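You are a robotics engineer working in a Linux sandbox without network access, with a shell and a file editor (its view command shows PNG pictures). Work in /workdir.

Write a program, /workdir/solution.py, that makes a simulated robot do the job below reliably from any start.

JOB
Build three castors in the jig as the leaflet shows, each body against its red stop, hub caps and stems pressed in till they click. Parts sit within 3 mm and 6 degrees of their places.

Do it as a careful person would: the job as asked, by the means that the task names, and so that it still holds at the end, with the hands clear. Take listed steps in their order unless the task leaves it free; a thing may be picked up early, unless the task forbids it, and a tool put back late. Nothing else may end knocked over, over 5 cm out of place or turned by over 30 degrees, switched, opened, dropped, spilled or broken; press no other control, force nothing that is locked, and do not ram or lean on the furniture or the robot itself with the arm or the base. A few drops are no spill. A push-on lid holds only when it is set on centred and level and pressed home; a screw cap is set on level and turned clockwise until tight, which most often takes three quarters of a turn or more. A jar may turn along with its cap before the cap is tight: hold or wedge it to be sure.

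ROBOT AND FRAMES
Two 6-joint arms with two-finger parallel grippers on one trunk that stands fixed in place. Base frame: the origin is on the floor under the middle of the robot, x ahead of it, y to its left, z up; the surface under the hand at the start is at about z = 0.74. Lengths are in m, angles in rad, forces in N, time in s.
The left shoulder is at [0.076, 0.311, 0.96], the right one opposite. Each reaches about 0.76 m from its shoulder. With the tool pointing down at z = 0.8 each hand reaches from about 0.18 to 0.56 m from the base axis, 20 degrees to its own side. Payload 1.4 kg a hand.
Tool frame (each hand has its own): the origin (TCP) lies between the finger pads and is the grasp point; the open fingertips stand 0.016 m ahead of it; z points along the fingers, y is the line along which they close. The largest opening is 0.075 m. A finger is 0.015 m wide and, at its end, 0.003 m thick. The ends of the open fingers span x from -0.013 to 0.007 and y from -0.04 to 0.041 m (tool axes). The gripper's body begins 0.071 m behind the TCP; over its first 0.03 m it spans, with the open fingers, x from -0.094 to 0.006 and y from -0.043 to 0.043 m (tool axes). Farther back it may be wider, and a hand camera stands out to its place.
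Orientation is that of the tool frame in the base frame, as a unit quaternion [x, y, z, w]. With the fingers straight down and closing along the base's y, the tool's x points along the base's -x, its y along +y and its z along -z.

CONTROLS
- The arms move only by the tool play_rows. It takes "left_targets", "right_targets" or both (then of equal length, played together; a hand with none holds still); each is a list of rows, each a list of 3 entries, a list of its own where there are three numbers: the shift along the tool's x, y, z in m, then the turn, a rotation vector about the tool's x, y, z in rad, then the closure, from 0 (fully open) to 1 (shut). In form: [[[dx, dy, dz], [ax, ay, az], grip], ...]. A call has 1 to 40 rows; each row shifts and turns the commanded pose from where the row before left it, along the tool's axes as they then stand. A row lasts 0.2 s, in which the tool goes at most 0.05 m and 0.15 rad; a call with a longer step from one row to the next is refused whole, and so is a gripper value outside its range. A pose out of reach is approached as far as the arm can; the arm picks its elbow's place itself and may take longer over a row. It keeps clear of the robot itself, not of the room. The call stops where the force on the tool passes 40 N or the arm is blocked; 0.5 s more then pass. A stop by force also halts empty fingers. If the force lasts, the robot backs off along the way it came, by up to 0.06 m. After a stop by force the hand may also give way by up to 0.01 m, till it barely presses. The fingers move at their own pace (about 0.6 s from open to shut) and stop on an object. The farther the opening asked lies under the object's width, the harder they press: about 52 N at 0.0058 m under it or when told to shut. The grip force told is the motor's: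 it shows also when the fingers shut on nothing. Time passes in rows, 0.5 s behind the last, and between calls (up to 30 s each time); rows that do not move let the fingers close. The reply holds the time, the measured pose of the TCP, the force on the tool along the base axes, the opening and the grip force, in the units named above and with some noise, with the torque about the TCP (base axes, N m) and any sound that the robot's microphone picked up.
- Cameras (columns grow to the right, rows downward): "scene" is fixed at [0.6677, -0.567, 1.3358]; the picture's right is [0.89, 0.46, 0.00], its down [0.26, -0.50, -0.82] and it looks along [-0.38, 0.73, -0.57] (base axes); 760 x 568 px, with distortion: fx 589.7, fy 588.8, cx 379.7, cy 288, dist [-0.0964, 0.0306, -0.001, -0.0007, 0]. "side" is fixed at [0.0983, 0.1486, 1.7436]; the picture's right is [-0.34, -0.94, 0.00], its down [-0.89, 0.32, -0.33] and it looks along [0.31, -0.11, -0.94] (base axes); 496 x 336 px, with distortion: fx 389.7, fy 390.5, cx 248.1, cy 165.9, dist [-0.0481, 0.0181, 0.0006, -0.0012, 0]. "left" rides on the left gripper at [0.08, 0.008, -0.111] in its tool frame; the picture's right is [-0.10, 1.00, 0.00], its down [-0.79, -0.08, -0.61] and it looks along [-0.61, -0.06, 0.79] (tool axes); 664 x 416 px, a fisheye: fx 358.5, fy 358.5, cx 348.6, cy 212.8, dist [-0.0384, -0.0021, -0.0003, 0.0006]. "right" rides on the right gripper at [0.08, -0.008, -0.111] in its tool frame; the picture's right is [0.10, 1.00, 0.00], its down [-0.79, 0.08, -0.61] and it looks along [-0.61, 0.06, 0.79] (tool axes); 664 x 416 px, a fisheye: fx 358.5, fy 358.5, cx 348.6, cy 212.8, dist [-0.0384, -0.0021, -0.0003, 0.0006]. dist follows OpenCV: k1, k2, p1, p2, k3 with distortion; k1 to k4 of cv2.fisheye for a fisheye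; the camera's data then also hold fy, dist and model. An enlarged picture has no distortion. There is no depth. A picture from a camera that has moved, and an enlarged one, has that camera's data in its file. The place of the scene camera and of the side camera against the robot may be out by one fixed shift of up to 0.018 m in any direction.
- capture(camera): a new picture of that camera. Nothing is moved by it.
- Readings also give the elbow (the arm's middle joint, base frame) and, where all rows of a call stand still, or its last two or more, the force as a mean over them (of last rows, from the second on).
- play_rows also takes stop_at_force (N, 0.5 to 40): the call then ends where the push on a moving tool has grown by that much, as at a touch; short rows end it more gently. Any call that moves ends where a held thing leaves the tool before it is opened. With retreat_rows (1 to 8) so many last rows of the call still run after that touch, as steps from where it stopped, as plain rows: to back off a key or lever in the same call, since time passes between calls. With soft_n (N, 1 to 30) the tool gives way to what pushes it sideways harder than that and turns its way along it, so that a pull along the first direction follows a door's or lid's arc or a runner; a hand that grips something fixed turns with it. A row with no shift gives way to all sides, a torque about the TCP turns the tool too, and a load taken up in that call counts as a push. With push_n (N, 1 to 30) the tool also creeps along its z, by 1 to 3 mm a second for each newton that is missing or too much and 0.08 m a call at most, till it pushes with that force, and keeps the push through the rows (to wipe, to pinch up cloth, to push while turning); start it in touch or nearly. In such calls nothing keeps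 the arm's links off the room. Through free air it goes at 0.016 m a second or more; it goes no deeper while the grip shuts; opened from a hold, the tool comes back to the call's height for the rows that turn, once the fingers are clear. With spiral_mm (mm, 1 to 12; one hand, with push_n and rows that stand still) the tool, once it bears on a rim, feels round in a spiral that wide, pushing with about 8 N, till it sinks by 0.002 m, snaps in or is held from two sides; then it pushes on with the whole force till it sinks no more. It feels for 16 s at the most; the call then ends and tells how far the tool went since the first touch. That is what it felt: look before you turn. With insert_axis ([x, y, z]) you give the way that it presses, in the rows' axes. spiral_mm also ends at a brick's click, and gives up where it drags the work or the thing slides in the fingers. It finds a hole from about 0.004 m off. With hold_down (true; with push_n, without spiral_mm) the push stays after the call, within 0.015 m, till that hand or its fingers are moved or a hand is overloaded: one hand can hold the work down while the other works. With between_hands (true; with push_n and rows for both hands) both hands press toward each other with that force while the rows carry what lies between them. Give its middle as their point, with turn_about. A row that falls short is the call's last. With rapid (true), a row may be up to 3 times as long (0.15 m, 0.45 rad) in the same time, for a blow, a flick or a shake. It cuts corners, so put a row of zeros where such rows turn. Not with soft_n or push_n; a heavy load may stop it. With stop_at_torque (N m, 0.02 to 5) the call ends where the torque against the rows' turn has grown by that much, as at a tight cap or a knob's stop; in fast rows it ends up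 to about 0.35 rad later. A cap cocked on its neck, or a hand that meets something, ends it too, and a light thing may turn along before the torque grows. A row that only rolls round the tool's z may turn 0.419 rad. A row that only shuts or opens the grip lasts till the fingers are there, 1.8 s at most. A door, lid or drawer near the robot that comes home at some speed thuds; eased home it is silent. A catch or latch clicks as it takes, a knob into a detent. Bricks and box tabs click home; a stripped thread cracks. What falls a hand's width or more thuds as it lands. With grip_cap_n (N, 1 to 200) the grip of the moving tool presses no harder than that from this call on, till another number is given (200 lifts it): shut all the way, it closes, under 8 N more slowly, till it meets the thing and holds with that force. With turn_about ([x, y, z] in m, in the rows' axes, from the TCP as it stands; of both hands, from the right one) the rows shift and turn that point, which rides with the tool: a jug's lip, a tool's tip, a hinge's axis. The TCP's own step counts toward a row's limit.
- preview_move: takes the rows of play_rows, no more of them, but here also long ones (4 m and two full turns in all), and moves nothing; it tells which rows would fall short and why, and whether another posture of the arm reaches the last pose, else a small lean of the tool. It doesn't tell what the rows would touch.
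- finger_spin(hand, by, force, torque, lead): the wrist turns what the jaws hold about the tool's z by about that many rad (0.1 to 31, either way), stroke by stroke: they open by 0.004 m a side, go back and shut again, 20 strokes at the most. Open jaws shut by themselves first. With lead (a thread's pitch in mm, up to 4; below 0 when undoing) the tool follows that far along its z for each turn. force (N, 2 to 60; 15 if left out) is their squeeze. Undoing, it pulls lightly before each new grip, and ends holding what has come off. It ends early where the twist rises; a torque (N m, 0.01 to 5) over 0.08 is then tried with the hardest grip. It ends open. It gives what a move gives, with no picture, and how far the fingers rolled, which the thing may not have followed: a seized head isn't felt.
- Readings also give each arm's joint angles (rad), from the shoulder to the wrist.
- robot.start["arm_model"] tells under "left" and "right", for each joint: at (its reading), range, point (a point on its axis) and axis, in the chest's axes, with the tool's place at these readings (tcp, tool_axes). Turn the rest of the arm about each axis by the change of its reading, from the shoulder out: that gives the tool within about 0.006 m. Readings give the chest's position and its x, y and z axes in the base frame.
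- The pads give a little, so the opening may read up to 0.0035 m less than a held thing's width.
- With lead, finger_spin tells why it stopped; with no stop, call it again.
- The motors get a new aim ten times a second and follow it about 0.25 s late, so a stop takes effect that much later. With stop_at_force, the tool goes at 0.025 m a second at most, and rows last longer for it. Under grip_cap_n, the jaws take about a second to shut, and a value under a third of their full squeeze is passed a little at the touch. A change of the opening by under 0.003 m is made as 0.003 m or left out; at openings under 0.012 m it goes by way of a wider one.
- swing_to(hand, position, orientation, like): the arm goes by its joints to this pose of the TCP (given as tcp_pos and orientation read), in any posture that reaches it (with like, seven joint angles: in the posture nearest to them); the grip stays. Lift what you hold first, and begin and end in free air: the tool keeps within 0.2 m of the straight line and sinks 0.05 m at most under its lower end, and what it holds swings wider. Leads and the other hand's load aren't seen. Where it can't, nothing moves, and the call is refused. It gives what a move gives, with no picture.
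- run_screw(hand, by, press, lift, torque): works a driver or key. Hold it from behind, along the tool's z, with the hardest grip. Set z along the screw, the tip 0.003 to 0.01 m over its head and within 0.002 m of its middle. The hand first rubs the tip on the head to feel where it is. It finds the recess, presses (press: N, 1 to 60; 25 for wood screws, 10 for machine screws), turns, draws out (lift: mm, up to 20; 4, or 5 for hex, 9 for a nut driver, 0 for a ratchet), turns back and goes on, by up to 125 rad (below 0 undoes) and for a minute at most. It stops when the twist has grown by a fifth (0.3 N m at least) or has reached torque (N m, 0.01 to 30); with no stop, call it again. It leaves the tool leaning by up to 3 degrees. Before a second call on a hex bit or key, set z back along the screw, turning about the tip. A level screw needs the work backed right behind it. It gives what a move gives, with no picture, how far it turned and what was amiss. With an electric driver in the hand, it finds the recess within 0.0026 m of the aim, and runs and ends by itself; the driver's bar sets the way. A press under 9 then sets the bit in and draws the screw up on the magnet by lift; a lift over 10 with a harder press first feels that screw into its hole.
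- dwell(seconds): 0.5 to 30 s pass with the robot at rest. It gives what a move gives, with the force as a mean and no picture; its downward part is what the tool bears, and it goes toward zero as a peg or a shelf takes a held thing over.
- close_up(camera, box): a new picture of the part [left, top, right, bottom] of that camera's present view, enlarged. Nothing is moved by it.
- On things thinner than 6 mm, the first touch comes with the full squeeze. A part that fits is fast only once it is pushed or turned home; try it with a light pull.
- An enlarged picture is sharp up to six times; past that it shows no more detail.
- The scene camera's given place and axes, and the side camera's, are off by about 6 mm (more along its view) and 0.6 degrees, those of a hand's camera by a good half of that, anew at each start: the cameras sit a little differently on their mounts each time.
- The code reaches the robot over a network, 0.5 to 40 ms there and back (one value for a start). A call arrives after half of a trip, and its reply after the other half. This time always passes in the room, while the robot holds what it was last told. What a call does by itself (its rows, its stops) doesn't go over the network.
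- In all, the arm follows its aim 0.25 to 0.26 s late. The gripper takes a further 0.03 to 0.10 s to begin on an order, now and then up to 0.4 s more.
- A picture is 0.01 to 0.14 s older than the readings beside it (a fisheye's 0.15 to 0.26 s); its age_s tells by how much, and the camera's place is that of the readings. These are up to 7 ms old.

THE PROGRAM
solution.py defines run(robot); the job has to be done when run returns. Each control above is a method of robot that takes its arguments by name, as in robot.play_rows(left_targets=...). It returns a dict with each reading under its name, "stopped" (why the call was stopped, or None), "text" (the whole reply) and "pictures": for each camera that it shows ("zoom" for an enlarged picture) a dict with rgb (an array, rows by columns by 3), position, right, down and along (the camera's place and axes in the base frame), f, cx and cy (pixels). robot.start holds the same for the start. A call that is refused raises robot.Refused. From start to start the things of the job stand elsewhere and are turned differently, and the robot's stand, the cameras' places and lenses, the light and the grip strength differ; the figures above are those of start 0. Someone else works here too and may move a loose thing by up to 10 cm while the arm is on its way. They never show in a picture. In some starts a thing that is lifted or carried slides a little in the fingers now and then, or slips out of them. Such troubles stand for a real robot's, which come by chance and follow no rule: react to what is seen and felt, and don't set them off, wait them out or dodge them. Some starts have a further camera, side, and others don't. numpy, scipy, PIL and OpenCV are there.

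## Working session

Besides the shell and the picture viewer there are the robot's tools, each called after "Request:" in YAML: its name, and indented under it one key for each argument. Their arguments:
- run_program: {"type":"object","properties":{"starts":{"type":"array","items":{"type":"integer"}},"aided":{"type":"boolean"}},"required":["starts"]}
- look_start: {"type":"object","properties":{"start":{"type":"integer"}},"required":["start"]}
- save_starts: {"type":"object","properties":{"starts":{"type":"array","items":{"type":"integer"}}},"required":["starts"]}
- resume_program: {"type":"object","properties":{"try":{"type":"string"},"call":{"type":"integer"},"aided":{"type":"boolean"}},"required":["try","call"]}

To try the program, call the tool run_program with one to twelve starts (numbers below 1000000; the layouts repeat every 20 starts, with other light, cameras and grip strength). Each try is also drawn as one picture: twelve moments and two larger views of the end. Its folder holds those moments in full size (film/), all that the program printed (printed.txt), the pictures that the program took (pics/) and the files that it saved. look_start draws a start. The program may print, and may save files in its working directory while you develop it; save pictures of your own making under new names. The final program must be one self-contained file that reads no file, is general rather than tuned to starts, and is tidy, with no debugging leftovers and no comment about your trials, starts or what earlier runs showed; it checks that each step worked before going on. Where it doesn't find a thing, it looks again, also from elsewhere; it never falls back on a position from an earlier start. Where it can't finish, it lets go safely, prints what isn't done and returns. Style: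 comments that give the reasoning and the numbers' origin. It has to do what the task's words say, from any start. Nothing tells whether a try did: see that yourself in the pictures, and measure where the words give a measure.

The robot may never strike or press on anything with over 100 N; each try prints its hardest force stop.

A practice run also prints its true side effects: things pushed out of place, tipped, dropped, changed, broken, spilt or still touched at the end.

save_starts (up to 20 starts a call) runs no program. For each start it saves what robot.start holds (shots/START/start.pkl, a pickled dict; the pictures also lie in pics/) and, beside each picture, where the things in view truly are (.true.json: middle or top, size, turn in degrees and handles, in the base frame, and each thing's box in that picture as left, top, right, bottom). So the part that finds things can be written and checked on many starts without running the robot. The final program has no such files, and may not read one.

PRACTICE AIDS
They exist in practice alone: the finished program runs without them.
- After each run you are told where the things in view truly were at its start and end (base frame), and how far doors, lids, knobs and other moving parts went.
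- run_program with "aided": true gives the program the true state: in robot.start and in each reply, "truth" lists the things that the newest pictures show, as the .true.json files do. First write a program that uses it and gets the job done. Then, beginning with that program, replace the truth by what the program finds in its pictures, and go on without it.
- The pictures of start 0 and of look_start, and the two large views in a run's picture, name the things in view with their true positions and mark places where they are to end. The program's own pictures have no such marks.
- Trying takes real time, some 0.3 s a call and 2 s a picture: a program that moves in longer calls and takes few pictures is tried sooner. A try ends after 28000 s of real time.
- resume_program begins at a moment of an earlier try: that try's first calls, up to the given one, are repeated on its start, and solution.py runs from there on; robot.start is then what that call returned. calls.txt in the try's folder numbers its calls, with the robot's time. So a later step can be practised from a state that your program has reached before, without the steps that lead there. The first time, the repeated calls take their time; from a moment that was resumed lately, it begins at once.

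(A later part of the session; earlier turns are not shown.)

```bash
        if not self.loose(shape):
            raise Hopeless(f'no {shape.name} is to be found')
        thing, way = self.choose(shape, nest)
        hands.pick(thing, way)
        self.clicks_before, self.pushes = sum(arm.clicks for arm in self.arms), 0
        arm, seat = way.arm, self.seat(nest)
        hands.hover(arm, way.leave, seat.approach)
        view = View(bench, arm)
        view.add(hands.surroundings(arm, seat))
        hands.look_at_held(arm, view)
        if castor:
            view.resting(castor[2 if shape is STEM else 0], 0.6 * MM, 2 * DEG)
        self.drive(arm, hands.enter(arm, self.seat(nest).seen_in(view), way.leave))

    def drive(self, arm, seat):
        """Takes a started part the rest of the way and lets go. Whether it sits is for the next look to tell."""
        self.started = arm.held
        if seat.depth > 10 * MM:
            self.hands.slide_home(arm, seat)
        if arm.held.shape is CAP:
            self.hands.press(arm, seat)
        self.hands.let_go(arm)

    def look_at(self, nest, azimuth):
        return self.lookout.look(np.array([-0.015, (nest - 1) * PITCH, 0.04]), azimuth * DEG, 40 * DEG)

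    def shortfall(self, nest, view):
        """How far the started part is from home, or None if the view does not show it on its way in."""
        thing, castor, seat = self.started, self.castors[nest], self.seat(nest)
        lie = IN_SOCKET if thing.shape is STEM else UPRIGHT
        view.add(corners(thing.solids(seat.T) + [item for part in castor for item in part.solids()]))
        root = spread((0.8 + 1.2 * np.abs(seat.direction)) * MM, np.array([1.5, 1.5, 4]) * DEG)
        for short in np.arange(0, max(seat.depth - 3 * MM, MM), 6 * MM):
            fit = view.fit(thing, moved(seat.T, -seat.direction * short), root)
            off = apply(fit.seen, seat.mouth) - apply(seat.T, seat.mouth)
            short = -off @ seat.direction
            askew = norm(fit.seen[:3, 2] - seat.T[:3, 2])
            note('sitting', thing.shape.name, clearness([fit]), off * 1e3, askew / DEG, gap(seat.T, fit.seen)[5] / DEG)  # DEV
            if clearness([fit]) > 0.42 and norm(off + short * seat.direction) < 3.5 * MM and askew < 5 * DEG:
                # Pictures tell the height to a millimetre or so; whatever is stuck stands out by much more.
                short = short if short > 2.5 * MM else 0.0
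                thing.rest(moved(seat.T, -seat.direction * short) @ inv(lie), lie)
                for part in [thing] + castor[:3:2]:
                    view.resting(part, 0.7 * MM, 3 * DEG)
                return short
        return None

    def drive_again(self, nest):
        """Takes hold of a part that is stuck on its way in, where it is."""
        thing = self.started
        way = cheapest([Way(cost, arm, grip, tool, tool) for arm, holds in self.hands.takes(thing, thing.T).items()
                        for grip, (cost, tool) in holds.items()])
        if way is None:
            raise Trouble(f'the {thing.shape.name} cannot be taken hold of again')
        self.hands.take_hold(thing, way)
        self.drive(way.arm, self.seat(nest))

    def off_stop(self, nest, view):
        """Whether the body shows a gap to its red stop; 0.9 mm are 1.7 degrees, twice what pictures err by."""
        body = self.castors[nest][2]
        seen = view is not None and view.enlarged(body).resting(body, 0.6 * MM, 3 * DEG)
        note('off stop', bool(seen), 2.5 - apply(body.T, (2 * MM, -30 * MM, 0))[0] * 1e3, heading(body.T[:3, 0]) / DEG)  # DEV
        return bool(seen) and 2.5 * MM - apply(body.T, (2 * MM, -30 * MM, 0))[0] > 0.9 * MM

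    def advance(self, nest):
        """One try at getting the next part of this castor home. Says whether it is."""
        shape = STEPS[len(self.castors[nest])][0]
        if self.started is None:
            self.insert(shape, nest)
        thing, short = self.started, None
        for azimuth in (None, 0, -35):
            view = View(self.bench, self.hands.working) if azimuth is None else self.look_at(nest, azimuth)
            short = view and self.shortfall(nest, view)
            if short is not None:
                break
        else:
            raise Lost(thing)
        if shape is STEM:
            while self.pushes < 4 and not self.clicked():
                self.pushes += 1
                self.hands.clamp(thing, (0.6 if self.pushes % 2 else 1.5) * MM)
        elif self.pushes < 3 and (not self.clicked() if shape is CAP else short > 0):
            self.pushes += 1
            self.drive_again(nest)
            return False
        if shape in (CAP, STEM) and not self.clicked():
            self.faults.append(f'the {shape.name} of castor {nest + 1} was not heard to click')
        elif shape not in (CAP, STEM) and short > 0:
            raise Hopeless('it sticks on its way in')
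        thing.nest, self.started = nest, None
        self.castors[nest].append(thing)
        return True

    # -- when things go wrong

    def recover(self, trouble, nest):
        """Empties the hand safely, and finds again what has been lost."""
        hands, arm = self.hands, self.hands.working
        lost = trouble.thing if isinstance(trouble, Lost) else None
        arm.get_in_step()
        if arm.held is not None:
            thing, seat = arm.held, self.seat(nest)
            thing.T = arm.tool() @ arm.grasp
            off = apply(thing.T, seat.mouth) - seat.target
            if not hands.holding(arm):
                arm.held = None
                arm.rise(30 * MM)
                # A part that left the fingers over its seat may have dropped into it.
                self.started, lost = (thing, None) if norm(np.cross(off, seat.direction)) < 10 * MM else (None, thing)
            elif off @ seat.direction > 2 * MM and norm(np.cross(off, seat.direction)) < 4 * MM:
                self.started = thing
                hands.let_go(arm)
            else:
                self.started = None
                self.put_aside(arm)
        if lost in self.bench.things:
            self.started = None if lost is self.started else self.started
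            self.bench.things.remove(lost)
            self.lookout.search_near(lost.shape, lost.T[:3, 3])

    def put_aside(self, arm):
        """Sets the held part down on a free spot, lying as nearly as may be as it is held."""
        thing, options = arm.held, []
        obstacles = self.bench.obstacles(arm, others=False)
        for lie in {AXLE: (UPRIGHT, AXLE_LYING), STEM: (STEM_LYING,)}.get(thing.shape, (UPRIGHT,)):
            for place, turn in itertools.product(self.places(thing, lie), np.arange(-60, 61, 30) * DEG):
                # The deep grip on a stem would bring the fingertips down before it.
                for above in (0, 3 * MM)[:1 + (thing.shape is STEM)]:
                    tool = self.hands.bringing(arm, flat(0, 0, 0, turn) @ arm.tool(), moved(place @ lie, EZ * above))
                    cost = self.hands.hold_cost(arm, tool, arm.opening + 2 * RELEASE_ROOM, BEND_TO_TAKE, obstacles)
                    if cost is not None:
                        options.append((cost + 3 * norm(gap(arm.tool(), tool)[3:]), tool, place, lie))
        if not options:
            raise Hopeless(f'there is no place to put the {thing.shape.name} down')
        self.hands.set_down(arm, *cheapest(options)[1:])

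    def add_part(self, nest):
        trouble, self.started = None, None
        for _ in range(12):
            try:
                if trouble is not None:
                    self.recover(trouble, nest)
                trouble = None
                if self.advance(nest):
                    return
            except Hopeless:
                raise
            except Trouble as new:
                note('TROUBLE', repr(new))  # DEV
                trouble, arm = new, self.hands.working
                self.hands.failures[arm, arm.grip] += 0.3 if isinstance(new, Lost) else 1
        raise Hopeless(str(trouble or 'it does not stay in its place'))

    # -- the whole

    def build(self):
        self.lookout.locate_jig()
        self.hands.park(self.arms[0])
        self.lookout.search(list(COUNTS))
        for step, (shape, _) in enumerate(STEPS):
            for nest, castor in enumerate(self.castors):
                if len(castor) == step:
                    try:
                        self.add_part(nest)
                        note('DONE', shape.name, nest, self.hands.working.reply['time_s'])  # DEV
                    except Hopeless as trouble:
                        self.faults.append(f'castor {nest + 1} lacks its {shape.name} and all after it: {trouble}')
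                        self.empty_hands()

    def inspect(self):
        """Work on one castor may have swung the body of its neighbour; the vice draws it back to its stop."""
        for nest, castor in enumerate(self.castors):
            for tries_left in (2, 1, 0) if len(castor) == len(STEPS) else ():
                if not self.off_stop(nest, self.look_at(nest, 0)):
                    break
                if tries_left:
                    castor[-1].rest(Socket(castor[2]).T @ inv(IN_SOCKET), IN_SOCKET)
                    self.hands.clamp(castor[-1], 0.6 * MM)
                else:
                    self.faults.append(f'the body of castor {nest + 1} is not against its stop')

    def empty_hands(self):
        for arm in self.arms:
            if arm.held is not None and self.hands.holding(arm):
                self.put_aside(arm)
            arm.held = None

    def withdraw(self):
        if self.hands.working is not None:
            self.hands.park(self.hands.working)


def run(robot):
    job = Job(robot)
    for stage in (job.build, job.inspect, job.empty_hands, job.withdraw):
        try:
            stage()
        except Trouble as trouble:
            job.faults.append(str(trouble))
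    for fault in job.faults:
        print('Not done:', fault)
E
python3 - <<'E'
from ed import *
edit('/workdir/src/50_handling.py','''# The tool's pose in a part's frame, the width between the pads, and how little the grip is liked.
class Grip:
''','''class Grip:
    """The tool's pose in a part's frame, the width between the pads, and how little the grip is liked."""

''')
E
cat > plan2.py <<'E'
exec(open('/workdir/world.py').read())
def note(*a): pass
for s in map(int,sys.argv[1:]):
    job=world(s); H=job.hands; out=[]
    def pick(thing,way): H.working=way.arm; H.cur=thing; H.take=way.take
    def set_down(arm,tool,place,lie):
        t=H.cur; out.append('[%s %s->%s %s yaw%.0f tilt %.0f/%.0f]'%(arm.side[0],(t.T[:2,3]*1e3).round().astype(int),(place[:2,3]*1e3).round().astype(int),'up' if lie is UPRIGHT else 'lie',heading(place[:3,0])/DEG,np.arccos(-H.take[2,2])/DEG,np.arccos(-tool[2,2])/DEG)); t.rest(place,lie)
    H.pick,H.set_down=pick,set_down; H.working=job.arms[0]; t0=time.time()
    for shape,_ in STEPS:
        out.append('|'+shape.name[0].upper())
        for nest in (0,1,2):
            try: t,w=job.choose(shape,nest)
            except Trouble as e: out.append('FAIL'); t=job.loose(shape)[0]
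            else: out.append('%s%.1f'%(w.arm.side[0],w.cost)+('*' if shape is AXLE and t.lie is not UPRIGHT else '')+('/%.0f'%(np.arccos(-w.take[2,2])/DEG) if shape in(BODY,STEM) else '')); H.working=w.arm
            seat=job.seat(nest)
            t.rest(seat.T@inv(IN_SOCKET),IN_SOCKET) if shape is STEM else t.rest(seat.T,UPRIGHT); t.nest=nest; job.castors[nest].append(t)
            if shape is STEM:
                c=[H.hold_cost(arm,H.vice(t,tl*DEG),WIDEST,BEND_TO_TAKE,job.bench.obstacles(arm,t,False)) for arm in job.arms for tl in(4,7,10,13,16)]
                out.append('v%.1f'%min([x for x in c if x is not None],default=99))
    print(s,' '.join(out),' %.0fs'%(time.time()-t0),flush=True)
E
(python3 plan2.py 0 1 2 3 4 5 6 7 8 9 > tmp/p1.txt 2>&1 & python3 plan2.py 10 11 12 13 14 15 16 17 18 19 > tmp/p2.txt 2>&1; wait); cat tmp/p1.txt tmp/p2.txt
```

```text
0 |A l0.4 l0.4 l1.8 |W l0.6 l0.4 l0.4 |B l0.6/25 l0.6/25 l1.3/39 |W l0.4 l0.3 l0.3 |C l0.9 l1.1 l1.5 |S l1.0/32 v0.6 l0.9/32 v0.4 l0.9/32 v0.4  17s
1 |A l0.4 l0.6 [r [  76 -328]->[-137  -76] lie yaw-120 tilt 0/0] l4.2* |W l0.6 l0.4 l0.4 |B l0.6/25 l0.6/25 l1.3/39 |W l0.4 l0.3 l0.4 |C l0.9 l1.1 l1.5 |S l1.0/32 v0.6 l0.9/32 v0.4 l0.9/32 v0.4  34s
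2 |A l0.3 l1.1 [r [  73 -334]->[-145  -74] lie yaw-90 tilt 0/0] [r [-145  -74]->[-145  -40] up yaw0 tilt 44/52] l0.6 |W l0.3 l0.3 l0.4 |B l0.4/25 l0.4/25 l2.5/4 |W l0.2 l0.4 l0.7 |C l0.3 l0.3 l0.3 |S l1.0/26 v0.3 l0.9/26 v0.3 l1.0/26 v0.4  30s
3 |A l0.3 l0.9 [r [  98 -333]->[-145  -74] lie yaw-90 tilt 0/0] [r [-145  -74]->[-145  -40] up yaw0 tilt 44/52] l0.6 |W l0.3 l0.3 l0.4 |B l0.4/25 l0.4/25 l2.5/4 |W l0.2 l0.6 l0.7 |C l0.3 l0.3 l0.3 |S l1.0/26 v0.3 l0.9/26 v0.3 l1.0/26 v0.4  27s
4 |A l0.3 l0.3 l1.1 |W l0.3 l0.3 l0.4 |B l0.4/25 l0.4/25 l2.5/4 |W l0.2 l0.2 l0.4 |C l0.3 l0.3 l0.3 |S l1.0/26 v0.3 l0.9/26 v0.3 l1.0/26 v0.4  20s
5 |A l0.2 l0.2 [l [ -90 -325]->[-153  -26] lie yaw-60 tilt 14/14] l3.8* |W l0.3 l0.4 l0.4 |B l0.4/25 l0.4/25 l1.2/11 |W l0.2 l0.3 l1.2 |C l0.4 l0.4 l0.4 |S l0.9/32 v0.3 l1.0/32 v0.4 l1.0/32 v0.5  26s
6 |A l0.2 l0.3 [l [ -71 -325]->[-153  -26] lie yaw-60 tilt 14/14] l3.8* |W l0.3 l0.4 l0.4 |B l0.4/25 l0.4/25 l1.2/11 |W l0.2 l0.3 l0.4 |C l0.4 l0.4 l0.4 |S l0.9/32 v0.3 l1.0/32 v0.4 l1.0/32 v0.5  29s
7 |A l0.4 l1.3 [r [-140 -326]->[-145  -74] lie yaw-90 tilt 0/0] [r [-145  -74]->[-145  -40] up yaw0 tilt 44/52] l0.5 |W l0.4 l0.4 l0.4 |B l0.5/25 l0.7/32 l1.2/11 |W l0.3 l0.3 l0.3 |C l0.4 l0.5 l0.7 |S l1.0/32 v0.3 l0.9/32 v0.3 l0.9/32 v0.4  36s
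8 |A l0.4 l0.5 l0.8 |W l0.5 l0.3 l0.4 |B r0.8/25 r0.9/32 l1.6/11 |W l0.4 l0.4 l0.4 |C l0.6 l0.8 l0.9 |S l1.0/32 v0.5 l1.0/32 v0.3 l0.9/32 v0.3  18s
9 |A l0.4 l1.7 l1.7 |W l0.4 l0.4 l0.4 |B l0.5/25 l0.7/32 l1.2/11 |W l0.3 l0.3 l0.3 |C l0.4 l0.5 l0.7 |S l1.0/32 v0.3 l0.9/32 v0.3 l0.9/32 v0.4  16s
10 |A l0.4 l0.5 l0.6 |W l0.6 l0.4 l0.4 |B l0.6/25 l0.6/25 l1.3/39 |W l0.4 l0.3 l0.3 |C l0.9 l1.1 l1.5 |S l1.0/32 v0.6 l0.9/32 v0.4 l0.9/32 v0.4  19s
11 |A l0.3 l0.2 l1.3 |W l0.4 l0.4 l0.4 |B l0.5/25 l0.7/32 l1.2/11 |W l0.3 l0.3 l0.8 |C l0.4 l0.5 l0.7 |S l1.0/32 v0.3 l0.9/32 v0.3 l0.9/32 v0.4  18s
12 |A l0.4 l0.4 l2.9 |W l0.6 l0.4 l0.4 |B l0.6/25 l0.6/25 l1.3/39 |W l0.4 l0.3 l0.3 |C l0.9 l1.1 l1.5 |S l1.0/32 v0.6 l0.9/32 v0.4 l0.9/32 v0.4  18s
13 |A l0.6 r1.2 r2.0 |W l0.6 l0.3 l0.3 |B l0.6/25 l0.7/25 l2.5/4 |W l0.3 l0.7 l0.7 |C l0.3 l0.3 l0.5 |S l1.0/26 v0.3 l0.9/26 v0.3 l0.9/26 v0.3  17s
14 |A l0.5 r1.4 l5.1 |W l0.6 l0.3 l0.4 |B r0.9/32 r0.6/32 r2.4/39 |W l1.2 l1.6 r3.1 |C l0.8 l0.3 l0.5 |S l2.8/26 v1.0 l1.5/26 v0.2 l1.4/26 v0.1  13s
15 |A l0.4 l0.4 l1.3 |W l0.3 l0.3 l0.3 |B l0.6/25 l0.7/25 l2.5/4 |W l0.3 l0.3 l0.4 |C l0.3 l0.3 l0.5 |S l1.0/26 v0.3 l0.9/26 v0.3 l0.9/26 v0.3  21s
16 |A l0.7 l1.2 [l [-103 -324]->[-115  -24] lie yaw-90 tilt 14/14] l4.0* |W l0.3 l0.3 l0.4 |B l0.4/25 l0.4/25 l2.5/4 |W l0.2 l0.2 l0.3 |C l0.3 l0.3 l0.3 |S l1.0/26 v0.3 l0.9/26 v0.3 l1.0/26 v0.4  27s
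17 |A l0.3 l0.3 [r [ 108 -324]->[-145  -24] lie yaw-90 tilt 12/12] l4.3* |W l0.3 l0.3 l0.4 |B l0.4/25 l0.4/25 l2.5/4 |W l0.2 l0.2 l0.3 |C l0.3 l0.3 l0.3 |S l1.0/26 v0.3 l0.9/26 v0.3 l1.0/26 v0.4  25s
18 |A l0.3 l0.3 l1.8 |W l0.4 l0.4 l0.4 |B l0.5/25 l0.7/32 l1.2/11 |W l0.3 l0.3 l0.3 |C l0.4 l0.5 l0.7 |S l1.0/32 v0.3 l0.9/32 v0.3 l0.9/32 v0.4  18s
19 |A l0.2 l0.3 [l [-111 -335]->[-123  -26] lie yaw-60 tilt 14/14] l3.9* |W l0.3 l0.4 l0.5 |B l0.3/25 l0.3/25 l2.6/4 |W l0.3 l0.3 l0.9 |C l0.3 l0.3 l0.3 |S l1.0/26 v0.3 l1.0/26 v0.4 l1.1/26 v0.6  23s
```

```bash
cd /workdir && ls && wc -l src/*.py && cat build.sh && cat lg.sh
```

```text
__pycache__
all.sh
ba.py
body.py
body2.py
body3.py
build.sh
c1.py
c2.py
c3.py
dev
e.py
ed.py
f1.py
f2.py
f3.py
f4.py
f5.py
f6.py
f7.py
f8.py
g1.py
g2.py
g3.py
geo.py
jl.py
k1.py
lg.sh
lib.py
mont.py
ov.py
p1.py
p2.py
p3.py
p4.py
p5.py
p6.py
p7.py
pics
plan.py
plan2.py
replay.py
runs
shots
solution.py
src
src_v1
start0
t1.py
tmp
tr.py
v1.py
v2.py
world.py
   103 src/00_head.py
   259 src/10_shapes.py
   183 src/20_vision.py
    49 src/25_search.py
   328 src/30_arm.py
   236 src/40_bench.py
   101 src/45_finding.py
   438 src/50_handling.py
   125 src/55_lookout.py
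   304 src/60_job.py
  2126 total
#!/bin/sh
# build.sh [experiment]  |  build.sh final
if [ "$1" = final ]; then cat src/*.py | grep -v '# DEV$' > solution.py
else cat src/*.py dev/hooks.py dev/$1.py > solution.py; fi
python3 -m py_compile solution.py
#!/bin/sh
# lg.sh run : digest
grep -v ' jig o\| fit o\| held o\|candidate\|fingers o' runs/$1/log.txt | cut -c1-${2:-140}
```

```bash
cd /workdir && cat src/00_head.py src/10_shapes.py src/20_vision.py
```

```text
"""Builds three castors in the jig, in the order of the leaflet."""
import itertools
from collections import Counter, namedtuple

import cv2
import numpy as np
from scipy.spatial import ConvexHull
from scipy.spatial.transform import Rotation

MM = 0.001
DEG = np.pi / 180
EX, EY, EZ = np.eye(3)


# ---------------------------------------------------------------- rigid motions

def pose(R=np.eye(3), p=(0, 0, 0)):
    T = np.eye(4)
    T[:3, :3], T[:3, 3] = R, p
    return T


def shift(x, y, z):
    return pose(p=(x, y, z))


def moved(T, d):
    """T carried along by d, which is given in the frame that T is given in."""
    return pose(T[:3, :3], T[:3, 3] + d)


def inv(T):
    return pose(T[:3, :3].T, -T[:3, :3].T @ T[:3, 3])


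def skew(v):
    return np.array([[0, -v[2], v[1]], [v[2], 0, -v[0]], [-v[1], v[0], 0]])


def rot(v):
    return cv2.Rodrigues(np.array(v, float))[0]


def rotvec(R):
    return Rotation.from_matrix(R).as_rotvec()


def nudge(x):
    """The motion that six small numbers (shift, turn) stand for."""
    return pose(rot(x[3:]), x[:3])


def gap(A, B):
    """The six numbers with B = A @ nudge(...)."""
    D = inv(A) @ B
    return np.r_[D[:3, 3], rotvec(D[:3, :3])]


def adjoint(T):
    """Carries a nudge from T's own frame into the frame that T is given in."""
    R = T[:3, :3]
    return np.block([[R, skew(T[:3, 3]) @ R], [np.zeros((3, 3)), R]])


def apply(T, P):
    return np.asarray(P, float) @ T[:3, :3].T + T[:3, 3]


def unit(v):
    return v / (np.linalg.norm(v, axis=-1, keepdims=True) + 1e-12)


def norm(v):
    return float(np.linalg.norm(v))


def wrap(a):
    return (a + np.pi) % (2 * np.pi) - np.pi


def heading(v):
    return float(np.arctan2(v[1], v[0]))


def nearest_rotation(M):
    U, _, V = np.linalg.svd(M)
    return U @ V


def swing(a, b):
    """The shortest turn that takes direction a to direction b."""
    c = np.cross(a, b)
    return rot(unit(c) * np.arctan2(norm(c), np.dot(a, b)))


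def flat(x, y, z, yaw=0.0):
    return pose(rot(EZ * yaw), (x, y, z))


def spread(shift_sd, turn_sd):
    """Root of a pose's covariance, from standard deviations along and about its axes."""
    return np.diag(np.r_[np.broadcast_to(shift_sd, 3), np.broadcast_to(turn_sd, 3)])


# ---------------------------------------------------------------- shapes
# All sizes were measured in enlarged pictures of the hand's camera, scaled by the 50 mm wheel.

# What an edge is known by: weights on the step of log R, G, B from outside to inside, and the step
# that counts in full. Ratios of colours hardly change with shadow, exposure or colour cast.
ANY, BLUE, RED, DARK, GREY, BRASS, LIGHT = range(7)
EDGE_WEIGHTS = np.array([[0, 0, 0], [-1, 0, 1], [1, -1, 0], [-1 / 3] * 3, [-1, 0, 1], [1, 0, -1], [1 / 3] * 3])
EDGE_STEP = np.array([0.20, 0.35, 0.40, 0.30, 0.25, 0.35, 0.25])


class Solid:
    """A convex piece. It hides what is behind it, and the hands keep clear of it."""

    def __init__(self, corners, pitch=4 * MM):
        hull = ConvexHull(corners)
        self.planes = np.unique(np.round(hull.equations, 6), axis=0)
        self.corners = hull.points[hull.vertices]
        self.middle = (self.corners.min(0) + self.corners.max(0)) / 2
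        self.radius = np.linalg.norm(self.corners - self.middle, axis=1).max()
        points = [self.corners]
        for i, others in enumerate(hull.neighbors):
            for k, j in enumerate(others):
                if j > i and hull.equations[i, :3] @ hull.equations[j, :3] < 0.999:
                    a, b = hull.points[np.delete(hull.simplices[i], k)]
                    points.append(np.linspace(a, b, int(norm(b - a) / pitch) + 2)[1:-1])
        self.points = np.vstack(points)

    def distance(self, P):
        return (P @ self.planes[:, :3].T + self.planes[:, 3]).max(-1)

    def blocks(self, eye, P, margin):
        a = self.planes[:, :3] @ eye + self.planes[:, 3] - margin
        b = P @ self.planes[:, :3].T + self.planes[:, 3] - margin
        t = a / np.where(np.abs(a - b) < 1e-12, 1e-12, a - b)
        enter = np.where((a > 0) & (b <= 0), t, 0).max(1)
        leave = np.where((a <= 0) & (b > 0), t, 1).min(1)
        return (enter < leave) & ~((a > 0) & (b > 0)).any(1)


def drum(r, z0, z1, x=0.0, y=0.0):
    a = np.arange(16) * np.pi / 8
    return Solid(MM * np.array([(x + r * np.cos(t), y + r * np.sin(t), z) for t in a for z in (z0, z1)]))


def block(x0, x1, y0, y1, z0, z1, pitch=4 * MM):
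    return Solid(MM * np.array(list(itertools.product((x0, x1), (y0, y1), (z0, z1))), float), pitch)


class Shape:
    """A thing as the cameras see it: sampled edges, each between two faces, and its solids.

    An edge is an outline where just one of its faces is turned to the eye and a crease where both
    are. Each use is given as (kind of edge, coarsest picture that shows it in mm a pixel) or None.
    """

    def __init__(self, name, solids):
        self.name, self.solids = name, solids
        self.samples, self.limbs = np.zeros((0, 17)), []

    def add(self, P, along, face_a, face_b, outline, crease, group):
        uses = np.r_[outline or (0, 0), crease or (0, 0), group]
        columns = [np.broadcast_to(v, (len(P), 3)) for v in (P * MM, along, face_a, face_b)]
        self.samples = np.vstack([self.samples, np.hstack(columns + [np.tile(uses, (len(P), 1))])])

    def line(self, a, b, face_a, face_b, outline=None, crease=None, n=10, group=0):
        a, b = np.array(a, float), np.array(b, float)
        self.add(np.linspace(a, b, n + 2)[1:-1], unit(b - a), face_a, face_b, outline, crease, group)

    def circle(self, r, z, face_a, face_b, outline=None, crease=None, n=48, at=(0, 0), arc=(0, 360),
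               frame=np.eye(4), group=0):
        """Faces are given as the (radial, axial) parts of their normals."""
        a = np.radians(arc[0] + (np.arange(n) + 0.5) / n * (arc[1] - arc[0]))
        out = np.c_[np.cos(a), np.sin(a), 0 * a]
        R = frame[:3, :3]
        faces = [unit(out * f[0] + EZ * f[1]) @ R.T for f in (face_a, face_b)]
        self.add(apply(frame, out * r + [*at, z]), np.cross(EZ, out) @ R.T, *faces, outline, crease, group)

    def limb(self, r, z0, z1, kind, n=10, group=0):
        """The two sides of a cylinder about z, which wander with the eye."""
        self.limbs.append((r * MM, np.linspace(z0, z1, n) * MM, kind, group))

    def edges(self, eye, mm_per_pixel):
        """Points, tangents, outward directions, kinds and groups of the edges that face the eye."""
        S = self.samples
        P, along, A, B = S[:, :3], S[:, 3:6], S[:, 6:9], S[:, 9:12]
        view = unit(eye - P)
        fa, fb = (A * view).sum(1), (B * view).sum(1)
        outline = (fa * fb <= 0) & (S[:, 13] >= mm_per_pixel)
        # A crease beside a face seen edge-on runs into the next edge, so it needs some width.
        crease = (np.minimum(fa, fb) > 0.12) & (S[:, 15] >= mm_per_pixel)
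        keep = outline | crease
        rows = [np.c_[P, along, np.where(outline[:, None], A + B, A - B),
                      np.where(outline, S[:, 12], S[:, 14]), S[:, 16]][keep]]
        for r, z, kind, group in self.limbs:
            if np.hypot(*eye[:2]) > 1.5 * r:
                for side in (-1, 1):
                    a = heading(eye) + side * np.arccos(r / np.hypot(*eye[:2]))
                    out = np.array([np.cos(a), np.sin(a), 0])
                    rows.append(np.c_[out * r + np.outer(z, EZ), np.tile(np.r_[EZ, out, kind, group], (len(z), 1))])
        E = np.vstack(rows)
        for solid in self.solids:
            E = E[~solid.blocks(eye, E[:, :3], -0.7 * MM)]
        return E[:, :3], E[:, 3:6], E[:, 6:9], E[:, 9].astype(int), E[:, 10].astype(int)


UP, DOWN, OUT, IN, UP_OUT, DOWN_OUT, UP_IN = (0, 1), (0, -1), (1, 0), (-1, 0), (1, 1), (1, -1), (-1, 1)
ALWAYS = 9.0
PITCH = 90 * MM            # between nests, along the jig's y
PLATE = 10.2 * MM          # the jig's frame lies on the board, under the middle nest
BOARD = 8.5 * MM           # the board's top over the table's
NEST_FLOOR = PLATE + 2.8 * MM
AXLE_LENGTH, WHEEL_HEIGHT, BODY_HEIGHT, CAP_HEIGHT, STEM_LENGTH = 63 * MM, 17 * MM, 18 * MM, 12 * MM, 46 * MM
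STEM_PIN = 20 * MM         # the plain end, up to the collar, goes into the body
COLLAR = 23.6 * MM         # from the stem's outer end to its collar, which stands 2.5 mm proud of the shank
STOP_BACK = 14.5 * MM
SOCKET = np.array([-40, -23, 9]) * MM


def jig_shape():
    top = PLATE / MM
    solids = [block(-50, 50, -144, 135, 0, top, 10 * MM)]
    for y in (-90, 0, 90):
        solids.append(block(2.5, 14.5, y - 39, y - 27, top, top + 35.5))
    s = Shape('jig', solids)
    # The nests' rings as full drums, and as walls in short pieces for looking at what stands inside.
    s.rings = [drum(30, top, top + 9.2, y=y) for y in (-90, 0, 90)]
    s.walls = [Solid(MM * np.array([(r * np.cos(t), y + r * np.sin(t), z) for r in (26, 30) for z in (top, top + 9.2)
                                    for t in (a, a + np.pi / 6)])) for a in np.arange(12) * np.pi / 6 for y in (-90, 0, 90)]
    for k, y in enumerate((-90, 0, 90)):
        ring = dict(at=(0, y), group=k)
        s.circle(29.94, top, OUT, DOWN, (BLUE, ALWAYS), **ring)
        s.circle(29.94, top + 9.2, UP, OUT, (BLUE, ALWAYS), (ANY, 0.25), **ring)
        s.circle(25.55, top + 8.3, UP_IN, IN, None, (ANY, 0.25), **ring)
        s.circle(10.57, top + 0.65, IN, DOWN, (BLUE, ALWAYS), n=24, **ring)
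        # The stop's edges are rounded, which draws its outline in by 0.3 mm.
        corners = [(2.7, y - 38.9), (14.15, y - 38.9), (14.15, y - 27.1), (2.7, y - 27.1)]
        normals = [-EY, EX, EY, -EX]
        for i, (a, b) in enumerate(zip(corners, corners[1:] + corners[:1])):
            s.line((*a, top + 35.3), (*b, top + 35.3), EZ, normals[i], (RED, ALWAYS), n=6, group=k)
            s.line((*a, top + 11), (*a, top + 35), normals[i], normals[i - 1], (RED, ALWAYS), n=10, group=k)
    return s


def wheel_shape():
    s = Shape('wheel', [drum(25, 1.8, 15.2), drum(23.2, 0, 17)])
    s.circle(21.15, 17, UP, IN, (LIGHT, ALWAYS), (LIGHT, ALWAYS), n=72)
    s.circle(23.2, 17, UP, UP_OUT, (ANY, ALWAYS), None)
    s.circle(25, 15.2, UP_OUT, OUT, (ANY, ALWAYS), (ANY, 0.3))
    s.circle(25, 1.8, OUT, DOWN_OUT, (ANY, ALWAYS))
    s.circle(23.2, 0, DOWN_OUT, DOWN, (ANY, 0.3))
    s.circle(9, 17.1, UP, OUT, (ANY, 0.3), None, n=24)
    s.circle(4.35, 15.9, UP_IN, IN, (LIGHT, 0.3), (LIGHT, 0.3), n=20)
    s.limb(25, 3, 14, ANY, 6)
    return s


def body_shape():
    """Origin in the bore on the underside; the socket looks along -x."""
    a, b = np.array([-26.1, -12.2]), np.array([2.0, -22.3])
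    arc = [heading(p) % (2 * np.pi) + side * np.arccos(20 / norm(p)) for p, side in ((b, 1), (a, -1))]
    arc[0] -= 2 * np.pi
    tb, ta = [20 * np.array([np.cos(t), np.sin(t)]) for t in arc]
    rim = [20 * np.array([np.cos(t), np.sin(t)]) for t in np.linspace(*arc, 11)] + [a, b]
    s = Shape('body', [Solid(MM * np.array([(*p, z) for p in rim for z in (0, 18)])), block(-40, 2, -34, -12, 0, 18)])
    s.circle(19.75, 18, UP, OUT, (DARK, ALWAYS), (ANY, 0.3), n=48, arc=np.degrees(arc))
    s.circle(19.92, 0.4, OUT, DOWN, (DARK, ALWAYS), n=48, arc=np.degrees(arc))
    chain = [ta, a, (-40, -12.2), (-40, -34), (2, -34), b, tb]
    normals = [unit(np.array([q[1] - p[1], p[0] - q[0], 0])) for p, q in zip(chain, chain[1:])]
    for p, q, face in zip(chain, chain[1:], normals):
        n = int(norm(np.subtract(q, p)) / 1.8)
        s.line((*p, 18) - 0.12 * face, (*q, 18) - 0.12 * face, EZ, face, (DARK, ALWAYS), (ANY, 0.3), n)
        s.line((*p, 0.25), (*q, 0.25), face, -EZ, (DARK, ALWAYS), None, n)
    for i in (2, 3, 4):
        corner = np.array(chain[i]) - 0.3 * (normals[i] + normals[i - 1])[:2]
        s.line((*corner, 0), (*corner, 18), normals[i], normals[i - 1], (DARK, ALWAYS), n=8)
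    s.circle(4.66, 18, UP, IN, (LIGHT, 0.7), (LIGHT, 0.3), n=24)
    s.circle(5.2, -0.3, UP, IN, (ANY, 0.3), (ANY, 0.3), n=72, frame=pose(rot(-EY * np.pi / 2), SOCKET / MM), group=1)
    return s


def axle_shape():
    """Origin under the head, z towards the tip."""
    s = Shape('axle', [drum(10, 0, 2.5), drum(4, 0, 63)])
    s.circle(9.93, 0.25, OUT, DOWN, (ANY, ALWAYS), (ANY, 0.3), n=32, group=1)
    s.circle(9.93, 2.25, UP, OUT, (ANY, ALWAYS), (ANY, 0.3), n=32, group=1)
    s.circle(4, 61.4, UP_OUT, OUT, (ANY, ALWAYS), (ANY, 0.3), n=16, group=2)
    s.circle(2.5, 63, UP, UP_OUT, (ANY, ALWAYS), (ANY, 0.3), n=16, group=2)
    s.limb(4, 5, 60, ANY, 24)
    return s


def cap_shape():
    s = Shape('cap', [drum(11, 0, 8.5), drum(9.5, 8, 11)])
    s.circle(10.95, 0.3, OUT, DOWN, (RED, ALWAYS))
    s.circle(10.97, 8.1, (1, 0.4), OUT, (RED, ALWAYS), None)
    s.circle(9.5, 11, UP, (1, 0.4), (RED, ALWAYS), (ANY, 0.15))
    s.limb(10.92, 1, 7.5, RED, 6)
    return s


def stem_shape():
    """Origin at the end with the brass ring, z towards the plain end."""
    s = Shape('stem', [drum(5.5, 0.5, 24), drum(8, 23.6, 26), drum(5, 26, 45.5)])
    s.circle(4.5, 0, DOWN_OUT, DOWN, (ANY, ALWAYS), (ANY, 0.3), n=20)
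    s.circle(5.52, 1, OUT, DOWN_OUT, (ANY, ALWAYS), (ANY, 0.3), n=20)
    s.circle(5.55, 5.05, (1, -0.01), (1, 0.01), None, (BRASS, ALWAYS), n=24, group=1)
    s.circle(5.55, 8.1, (1, 0.01), (1, -0.01), None, (BRASS, ALWAYS), n=24, group=1)
    s.circle(8, 23.6, OUT, DOWN, (ANY, ALWAYS), (ANY, 0.3), n=32)
    s.circle(8, 25.7, UP, OUT, (ANY, ALWAYS), (ANY, 0.3), n=32)
    s.circle(4.95, 44.6, UP_OUT, OUT, (ANY, ALWAYS), None, n=20, group=2)
    s.circle(3.5, 46, UP, UP_OUT, (ANY, ALWAYS), None, n=20, group=2)
    s.limb(5.53, 2, 22, ANY, 12)
    s.limb(5.02, 28, 44, ANY, 10, group=2)
    return s


JIG, WHEEL, BODY, AXLE, CAP, STEM = jig_shape(), wheel_shape(), body_shape(), axle_shape(), cap_shape(), stem_shape()


# A finger's cross-sections in the tool frame: z, x of its back, y of its pad and of its outside (mm).
FINGER = [(16, -6, 0, 2.0), (-13, -32.5, 0.4, 7.5), (-41, -60, 1.8, 18.5), (-71, -94, 2.5, 25)]
FINGER_FRONT = 6
FINGER_TIP = 16 * MM
WIDEST = 75 * MM


def finger_solids(side):
    rings = [[(x, side * y, z) for x in (FINGER_FRONT, back) for y in (pad, outside)] for z, back, pad, outside in FINGER]
    return [Solid(MM * np.array(a + b, float), pitch) for a, b, pitch in zip(rings, rings[1:], (2 * MM, 4 * MM, 6 * MM))]


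FINGERS = {side: finger_solids(side) for side in (-1, 1)}
# The slide, the wrist, the camera's boom and the camera (either hand's).
PALM = [block(-96, 8, -43, 43, -93, -71, 8 * MM), block(-125, -13, -33, 33, -250, -93, 15 * MM),
        block(-15, 80, -14, 14, -130, -116, 8 * MM), block(70, 110, -22, 22, -142, -103, 8 * MM)]


def hand_solids(opening):
    """(solid, pose in the tool frame) for the whole hand."""
    return ([(s, shift(0, side * opening / 2, 0)) for side in (-1, 1) for s in FINGERS[side]]
            + [(s, np.eye(4)) for s in PALM])


def open_fingers_shape():
    """The outline of the wide open fingers, by which the camera's true place on the hand is found."""
    s = Shape('fingers', [])
    outline = [((5.7, 2.3, 14), (5.7, 6.9, -12), (1, 0, 0), (-0.5, 1, 0.2), 16),
               ((5.7, 8.3, -16), (5.7, 17.4, -38), (1, 0, 0), (-0.5, 1, 0.4), 12),
               ((5, 0.45, 15.8), (-5, 0.25, 15.8), (0, -1, 0), (0, 0, 1), 10),
               ((-7, 0, 14.5), (-28, 0.7, -8), (0, -1, 0), (-1, 0, 1), 20)]
    for side in (-1, 1):
        at, flip = EY * side * WIDEST / 2 / MM, np.array([1, side, 1])
        for a, b, face_a, face_b, n in outline:
            s.line(at + flip * a, at + flip * b, flip * face_a, flip * face_b, (DARK, ALWAYS), n=n, group=side)
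    return s


OPEN_FINGERS = open_fingers_shape()

# ---------------------------------------------------------------- pictures

class Picture:
    def __init__(self, data):
        self.rgb = np.asarray(data['rgb'], np.float32)
        self.height, self.width = self.rgb.shape[:2]
        self.read_pose = pose(nearest_rotation(np.column_stack([data[k] for k in ('right', 'down', 'along')])),
                              data['position'])
        self.f = np.array([data['f'], data.get('fy', data['f'])])
        self.centre = np.array([data['cx'], data['cy']])
        self.model, self.k = data.get('model'), data.get('dist')

    def project(self, P):
        """Pixels of points given in the camera's frame (right, down, along)."""
        x, y, z, k = P[..., 0], P[..., 1], P[..., 2], self.k
        if self.model == 'fisheye':
            r = np.hypot(x, y) + 1e-12
            t = np.minimum(np.arctan2(r, z), 1.6)
            s = t * (1 + t**2 * (k[0] + t**2 * (k[1] + t**2 * (k[2] + t**2 * k[3])))) / r
            x, y = x * s, y * s
        else:
            x, y = x / np.maximum(z, MM), y / np.maximum(z, MM)
            if self.model == 'radial':
                r2 = x * x + y * y
                s = 1 + r2 * (k[0] + r2 * (k[1] + r2 * k[4]))
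                x, y = (x * s + 2 * k[2] * x * y + k[3] * (r2 + 2 * x * x),
                        y * s + k[2] * (r2 + 2 * y * y) + 2 * k[3] * x * y)
        return np.stack([x, y], -1) * self.f + self.centre

    def rays(self, pixels):
        m = (np.asarray(pixels, float) - self.centre) / self.f
        guess = m.copy()
        for _ in range(10):
            if self.model == 'fisheye':
                t = np.linalg.norm(guess, axis=-1, keepdims=True)
                ray = np.concatenate([unit(guess) * np.sin(t), np.cos(t)], -1)
            else:
                ray = np.concatenate([guess, np.ones_like(guess[..., :1])], -1)
            guess += m - (self.project(ray) - self.centre) / self.f
        return unit(ray)

    def shows(self, P, border=4):
        u = self.project(P)
        inside = ((u >= border) & (u < [self.width - border, self.height - border])).all(-1)
        # The fisheye's image circle ends about 61 degrees off its axis.
        return inside & (unit(P)[..., 2] > np.cos(60 * DEG))

    def sample(self, pixels):
        grid = np.ascontiguousarray(pixels, np.float32)
        return cv2.remap(self.rgb, grid, None, cv2.INTER_LINEAR, borderMode=cv2.BORDER_REPLICATE)


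def hidden(P, cover, margin=0.7 * MM):
    """Which points (camera frame) lie behind any of the (solid, pose in the camera frame) pairs."""
    out = np.zeros(len(P), bool)
    rays, depth = unit(P), np.linalg.norm(P, axis=1)
    for solid, T in cover:
        c, reach = apply(T, solid.middle), solid.radius + margin
        along = rays @ c
        near = ~out & (c @ c - along**2 < reach**2) & (along - reach < depth) & (along + reach > 0)
        if near.any():
            back = inv(T)
            out[near] = solid.blocks(back[:3, 3], apply(back, P[near]), margin)
    return out


def visible_edges(picture, shape, T, cover, border=4):
    """The shape's edges in this picture: points, pixels, outward normals in the picture, kinds, groups."""
    eye = inv(T)[:3, 3]
    P, along, out, kind, group = shape.edges(eye, norm(eye) / picture.f[0] / MM)
    C = apply(T, P)
    keep = picture.shows(C, border)
    keep[keep] = ~hidden(C[keep], cover)
    P, C, along, out = P[keep], C[keep], along[keep] @ T[:3, :3].T, out[keep] @ T[:3, :3].T
    u = picture.project(C)
    tangent = unit(picture.project(C + 0.1 * MM * along) - u)
    normal = tangent[:, ::-1] * [-1, 1]
    normal *= np.where(((picture.project(C + 0.1 * MM * out) - u) * normal).sum(1) < 0, -1, 1)[:, None]
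    return P, u, normal, kind[keep], group[keep]


def edge_candidates(picture, u, normal, kind, reach):
    """For each sample the few best colour steps along its normal: their offsets and merits (0 to 1)."""
    s = np.arange(-np.ceil(reach) - 3, np.ceil(reach) + 3.1, 0.5)
    line = u[:, None] + s[:, None] * normal[:, None]
    tangent = (normal[:, ::-1] * [-1, 1])[:, None]
    colour = sum(picture.sample(line + k * tangent) for k in (-1.2, 0, 1.2)) / 3
    colour = cv2.GaussianBlur(colour, (9, 1), 1.2)
    # The place is taken from the plain slope, since that of the logarithm leans to the dark side.
    slope = np.linalg.norm(np.gradient(colour, axis=1), axis=2)
    log = np.log(colour + 10)
    step = np.roll(log, 4, 1) - np.roll(log, -4, 1)
    merit = np.where((kind == ANY)[:, None], np.abs(step).max(2), np.einsum('nkc,nc->nk', step, EDGE_WEIGHTS[kind]))
    before, after = np.roll(slope, 1, 1), np.roll(slope, -1, 1)
    peak = (slope >= before) & (slope > after) & (np.abs(s) <= reach)
    merit = np.where(peak, np.maximum(merit / EDGE_STEP[kind][:, None] - 0.2, 0), 0)
    offset = s + 0.25 * (before - after) / np.minimum(before - 2 * slope + after, -1e-6)
    best = np.argsort(-merit, axis=1)[:, :5]
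    return np.take_along_axis(offset, best, 1), np.tanh(1.5 * np.take_along_axis(merit, best, 1))


class Fit:
    """A shape's pose in the camera's frame, fitted to the edges in pictures taken from one place.

    T is the pose, cov its covariance (own frame), count the number of edge samples that should
    show and share the part of them that is borne out by the pictures.
    """

    def __init__(self, pictures, shape, guess, root, cover=()):
        self.pictures, self.shape, self.guess, self.root, self.cover = pictures, shape, guess, root, cover
        self.T, self.cov, self.count, self.share = guess, root @ root.T, 0, 0.0
        self.borne, self.groups = np.zeros(0), np.zeros(0, int)
        z = np.zeros(root.shape[1])
        doubt = np.eye(len(z))
        for stage in range(5):
            found = self.search(z, doubt, 2.5)
            if found is None:
                return
            J, offset, merit, blur = found
            starts = [(z, max(blur / 4, 1.0))]
            if blur > 2.5:
                # The pose is unsure by more than the edges lie apart: set out from the best of many tries.
                tries = np.random.default_rng(stage).normal(size=(300, len(z))) @ doubt.T * 1.2
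                width = max(blur / 3, 1.5)
                few = slice(None, None, max(1, len(J) // 150))
                agreed = self.agreement(offset[few] - (tries @ J[few].T)[..., None], merit[few], width).sum(1)
                starts += [(z + tries[i], width) for i in np.argsort(-agreed)[:5]]
            results = [self.settle(J, offset + (J @ z)[:, None], merit, z0, width, max(0.6, blur / 8))
                       for z0, width in starts]
            _, new, information = max(results, key=lambda r: r[0])
            step = np.abs(J @ (new - z)).max()
            z, doubt = new, doubt * min(0.4, 1.0 / blur if step < 4 else 0.4)
            if blur < 2.5 and step < 0.7:
                break
        found = self.search(z, doubt * 0, 2.5)
        if found is not None:
            self.T, self.cov = guess @ nudge(root @ z), root @ np.linalg.inv(information) @ root.T
            # The same without the guess, for what the pictures tell by themselves.
            self.own_cov = root @ np.linalg.inv(information - 0.999 * np.eye(len(z))) @ root.T
            self.borne = self.agreement(found[1], found[2], 1.0)
            self.count, self.share = len(self.borne), float(self.borne.mean())

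    def __bool__(self):
        """Whether the thing is there: where it is not, grain and shadows bear out a third of its edges at most."""
        return self.count >= 20 and self.share > 0.42

    @staticmethod
    def agreement(residual, merit, width):
        return (merit * np.exp(-0.5 * (residual / width)**2)).max(-1)

    def search(self, z, doubt, least):
        T = self.guess @ nudge(self.root @ z)
        parts, groups, blur = [], [], 0.0
        for picture in self.pictures:
            P, u, normal, kind, group = visible_edges(picture, self.shape, T, self.cover)
            if len(P) < 4:
                continue
            J = np.column_stack([((picture.project(apply(T @ nudge(e), P)) - u) * normal).sum(1)
                                 for e in np.eye(6) * 1e-5]) / 1e-5 @ self.root
            sd = np.percentile(np.linalg.norm(J @ doubt, axis=1), 80)
            parts.append((J, *edge_candidates(picture, u, normal, kind, min(least + 2.5 * sd, 45))))
            groups.append(group)
            blur = max(blur, min(sd, 18))
        if sum(map(len, groups)) < 12:
            return None
        self.groups = np.concatenate(groups)
        return (*[np.vstack(p) for p in zip(*parts)], blur)

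    def settle(self, J, offset, merit, z, width, final):
        """Least squares in which each sample leans to its nearest good candidate, ever more narrowly."""
        # Neighbouring samples err alike, so all of them together count as 60 free ones at most.
        worth = min(1.0, 60 / len(J))
        for w in np.r_[np.geomspace(max(width, final), final, 6), final, final]:
            residual = offset - (J @ z)[:, None]
            lean = merit * np.exp(-0.5 * (residual / (1.5 * w))**2)
            lean /= lean.sum(1, keepdims=True) + 0.15
            scale = worth / min(w, 1.5)**2
            information = scale * (J.T * lean.sum(1)) @ J + np.eye(len(z))
            z = z + np.linalg.solve(information, scale * J.T @ (lean * residual).sum(1) - z)
        score = worth * self.agreement(offset - (J @ z)[:, None], merit, 1.5 * final).sum() - 0.25 * z @ z
        return score, z, information
```

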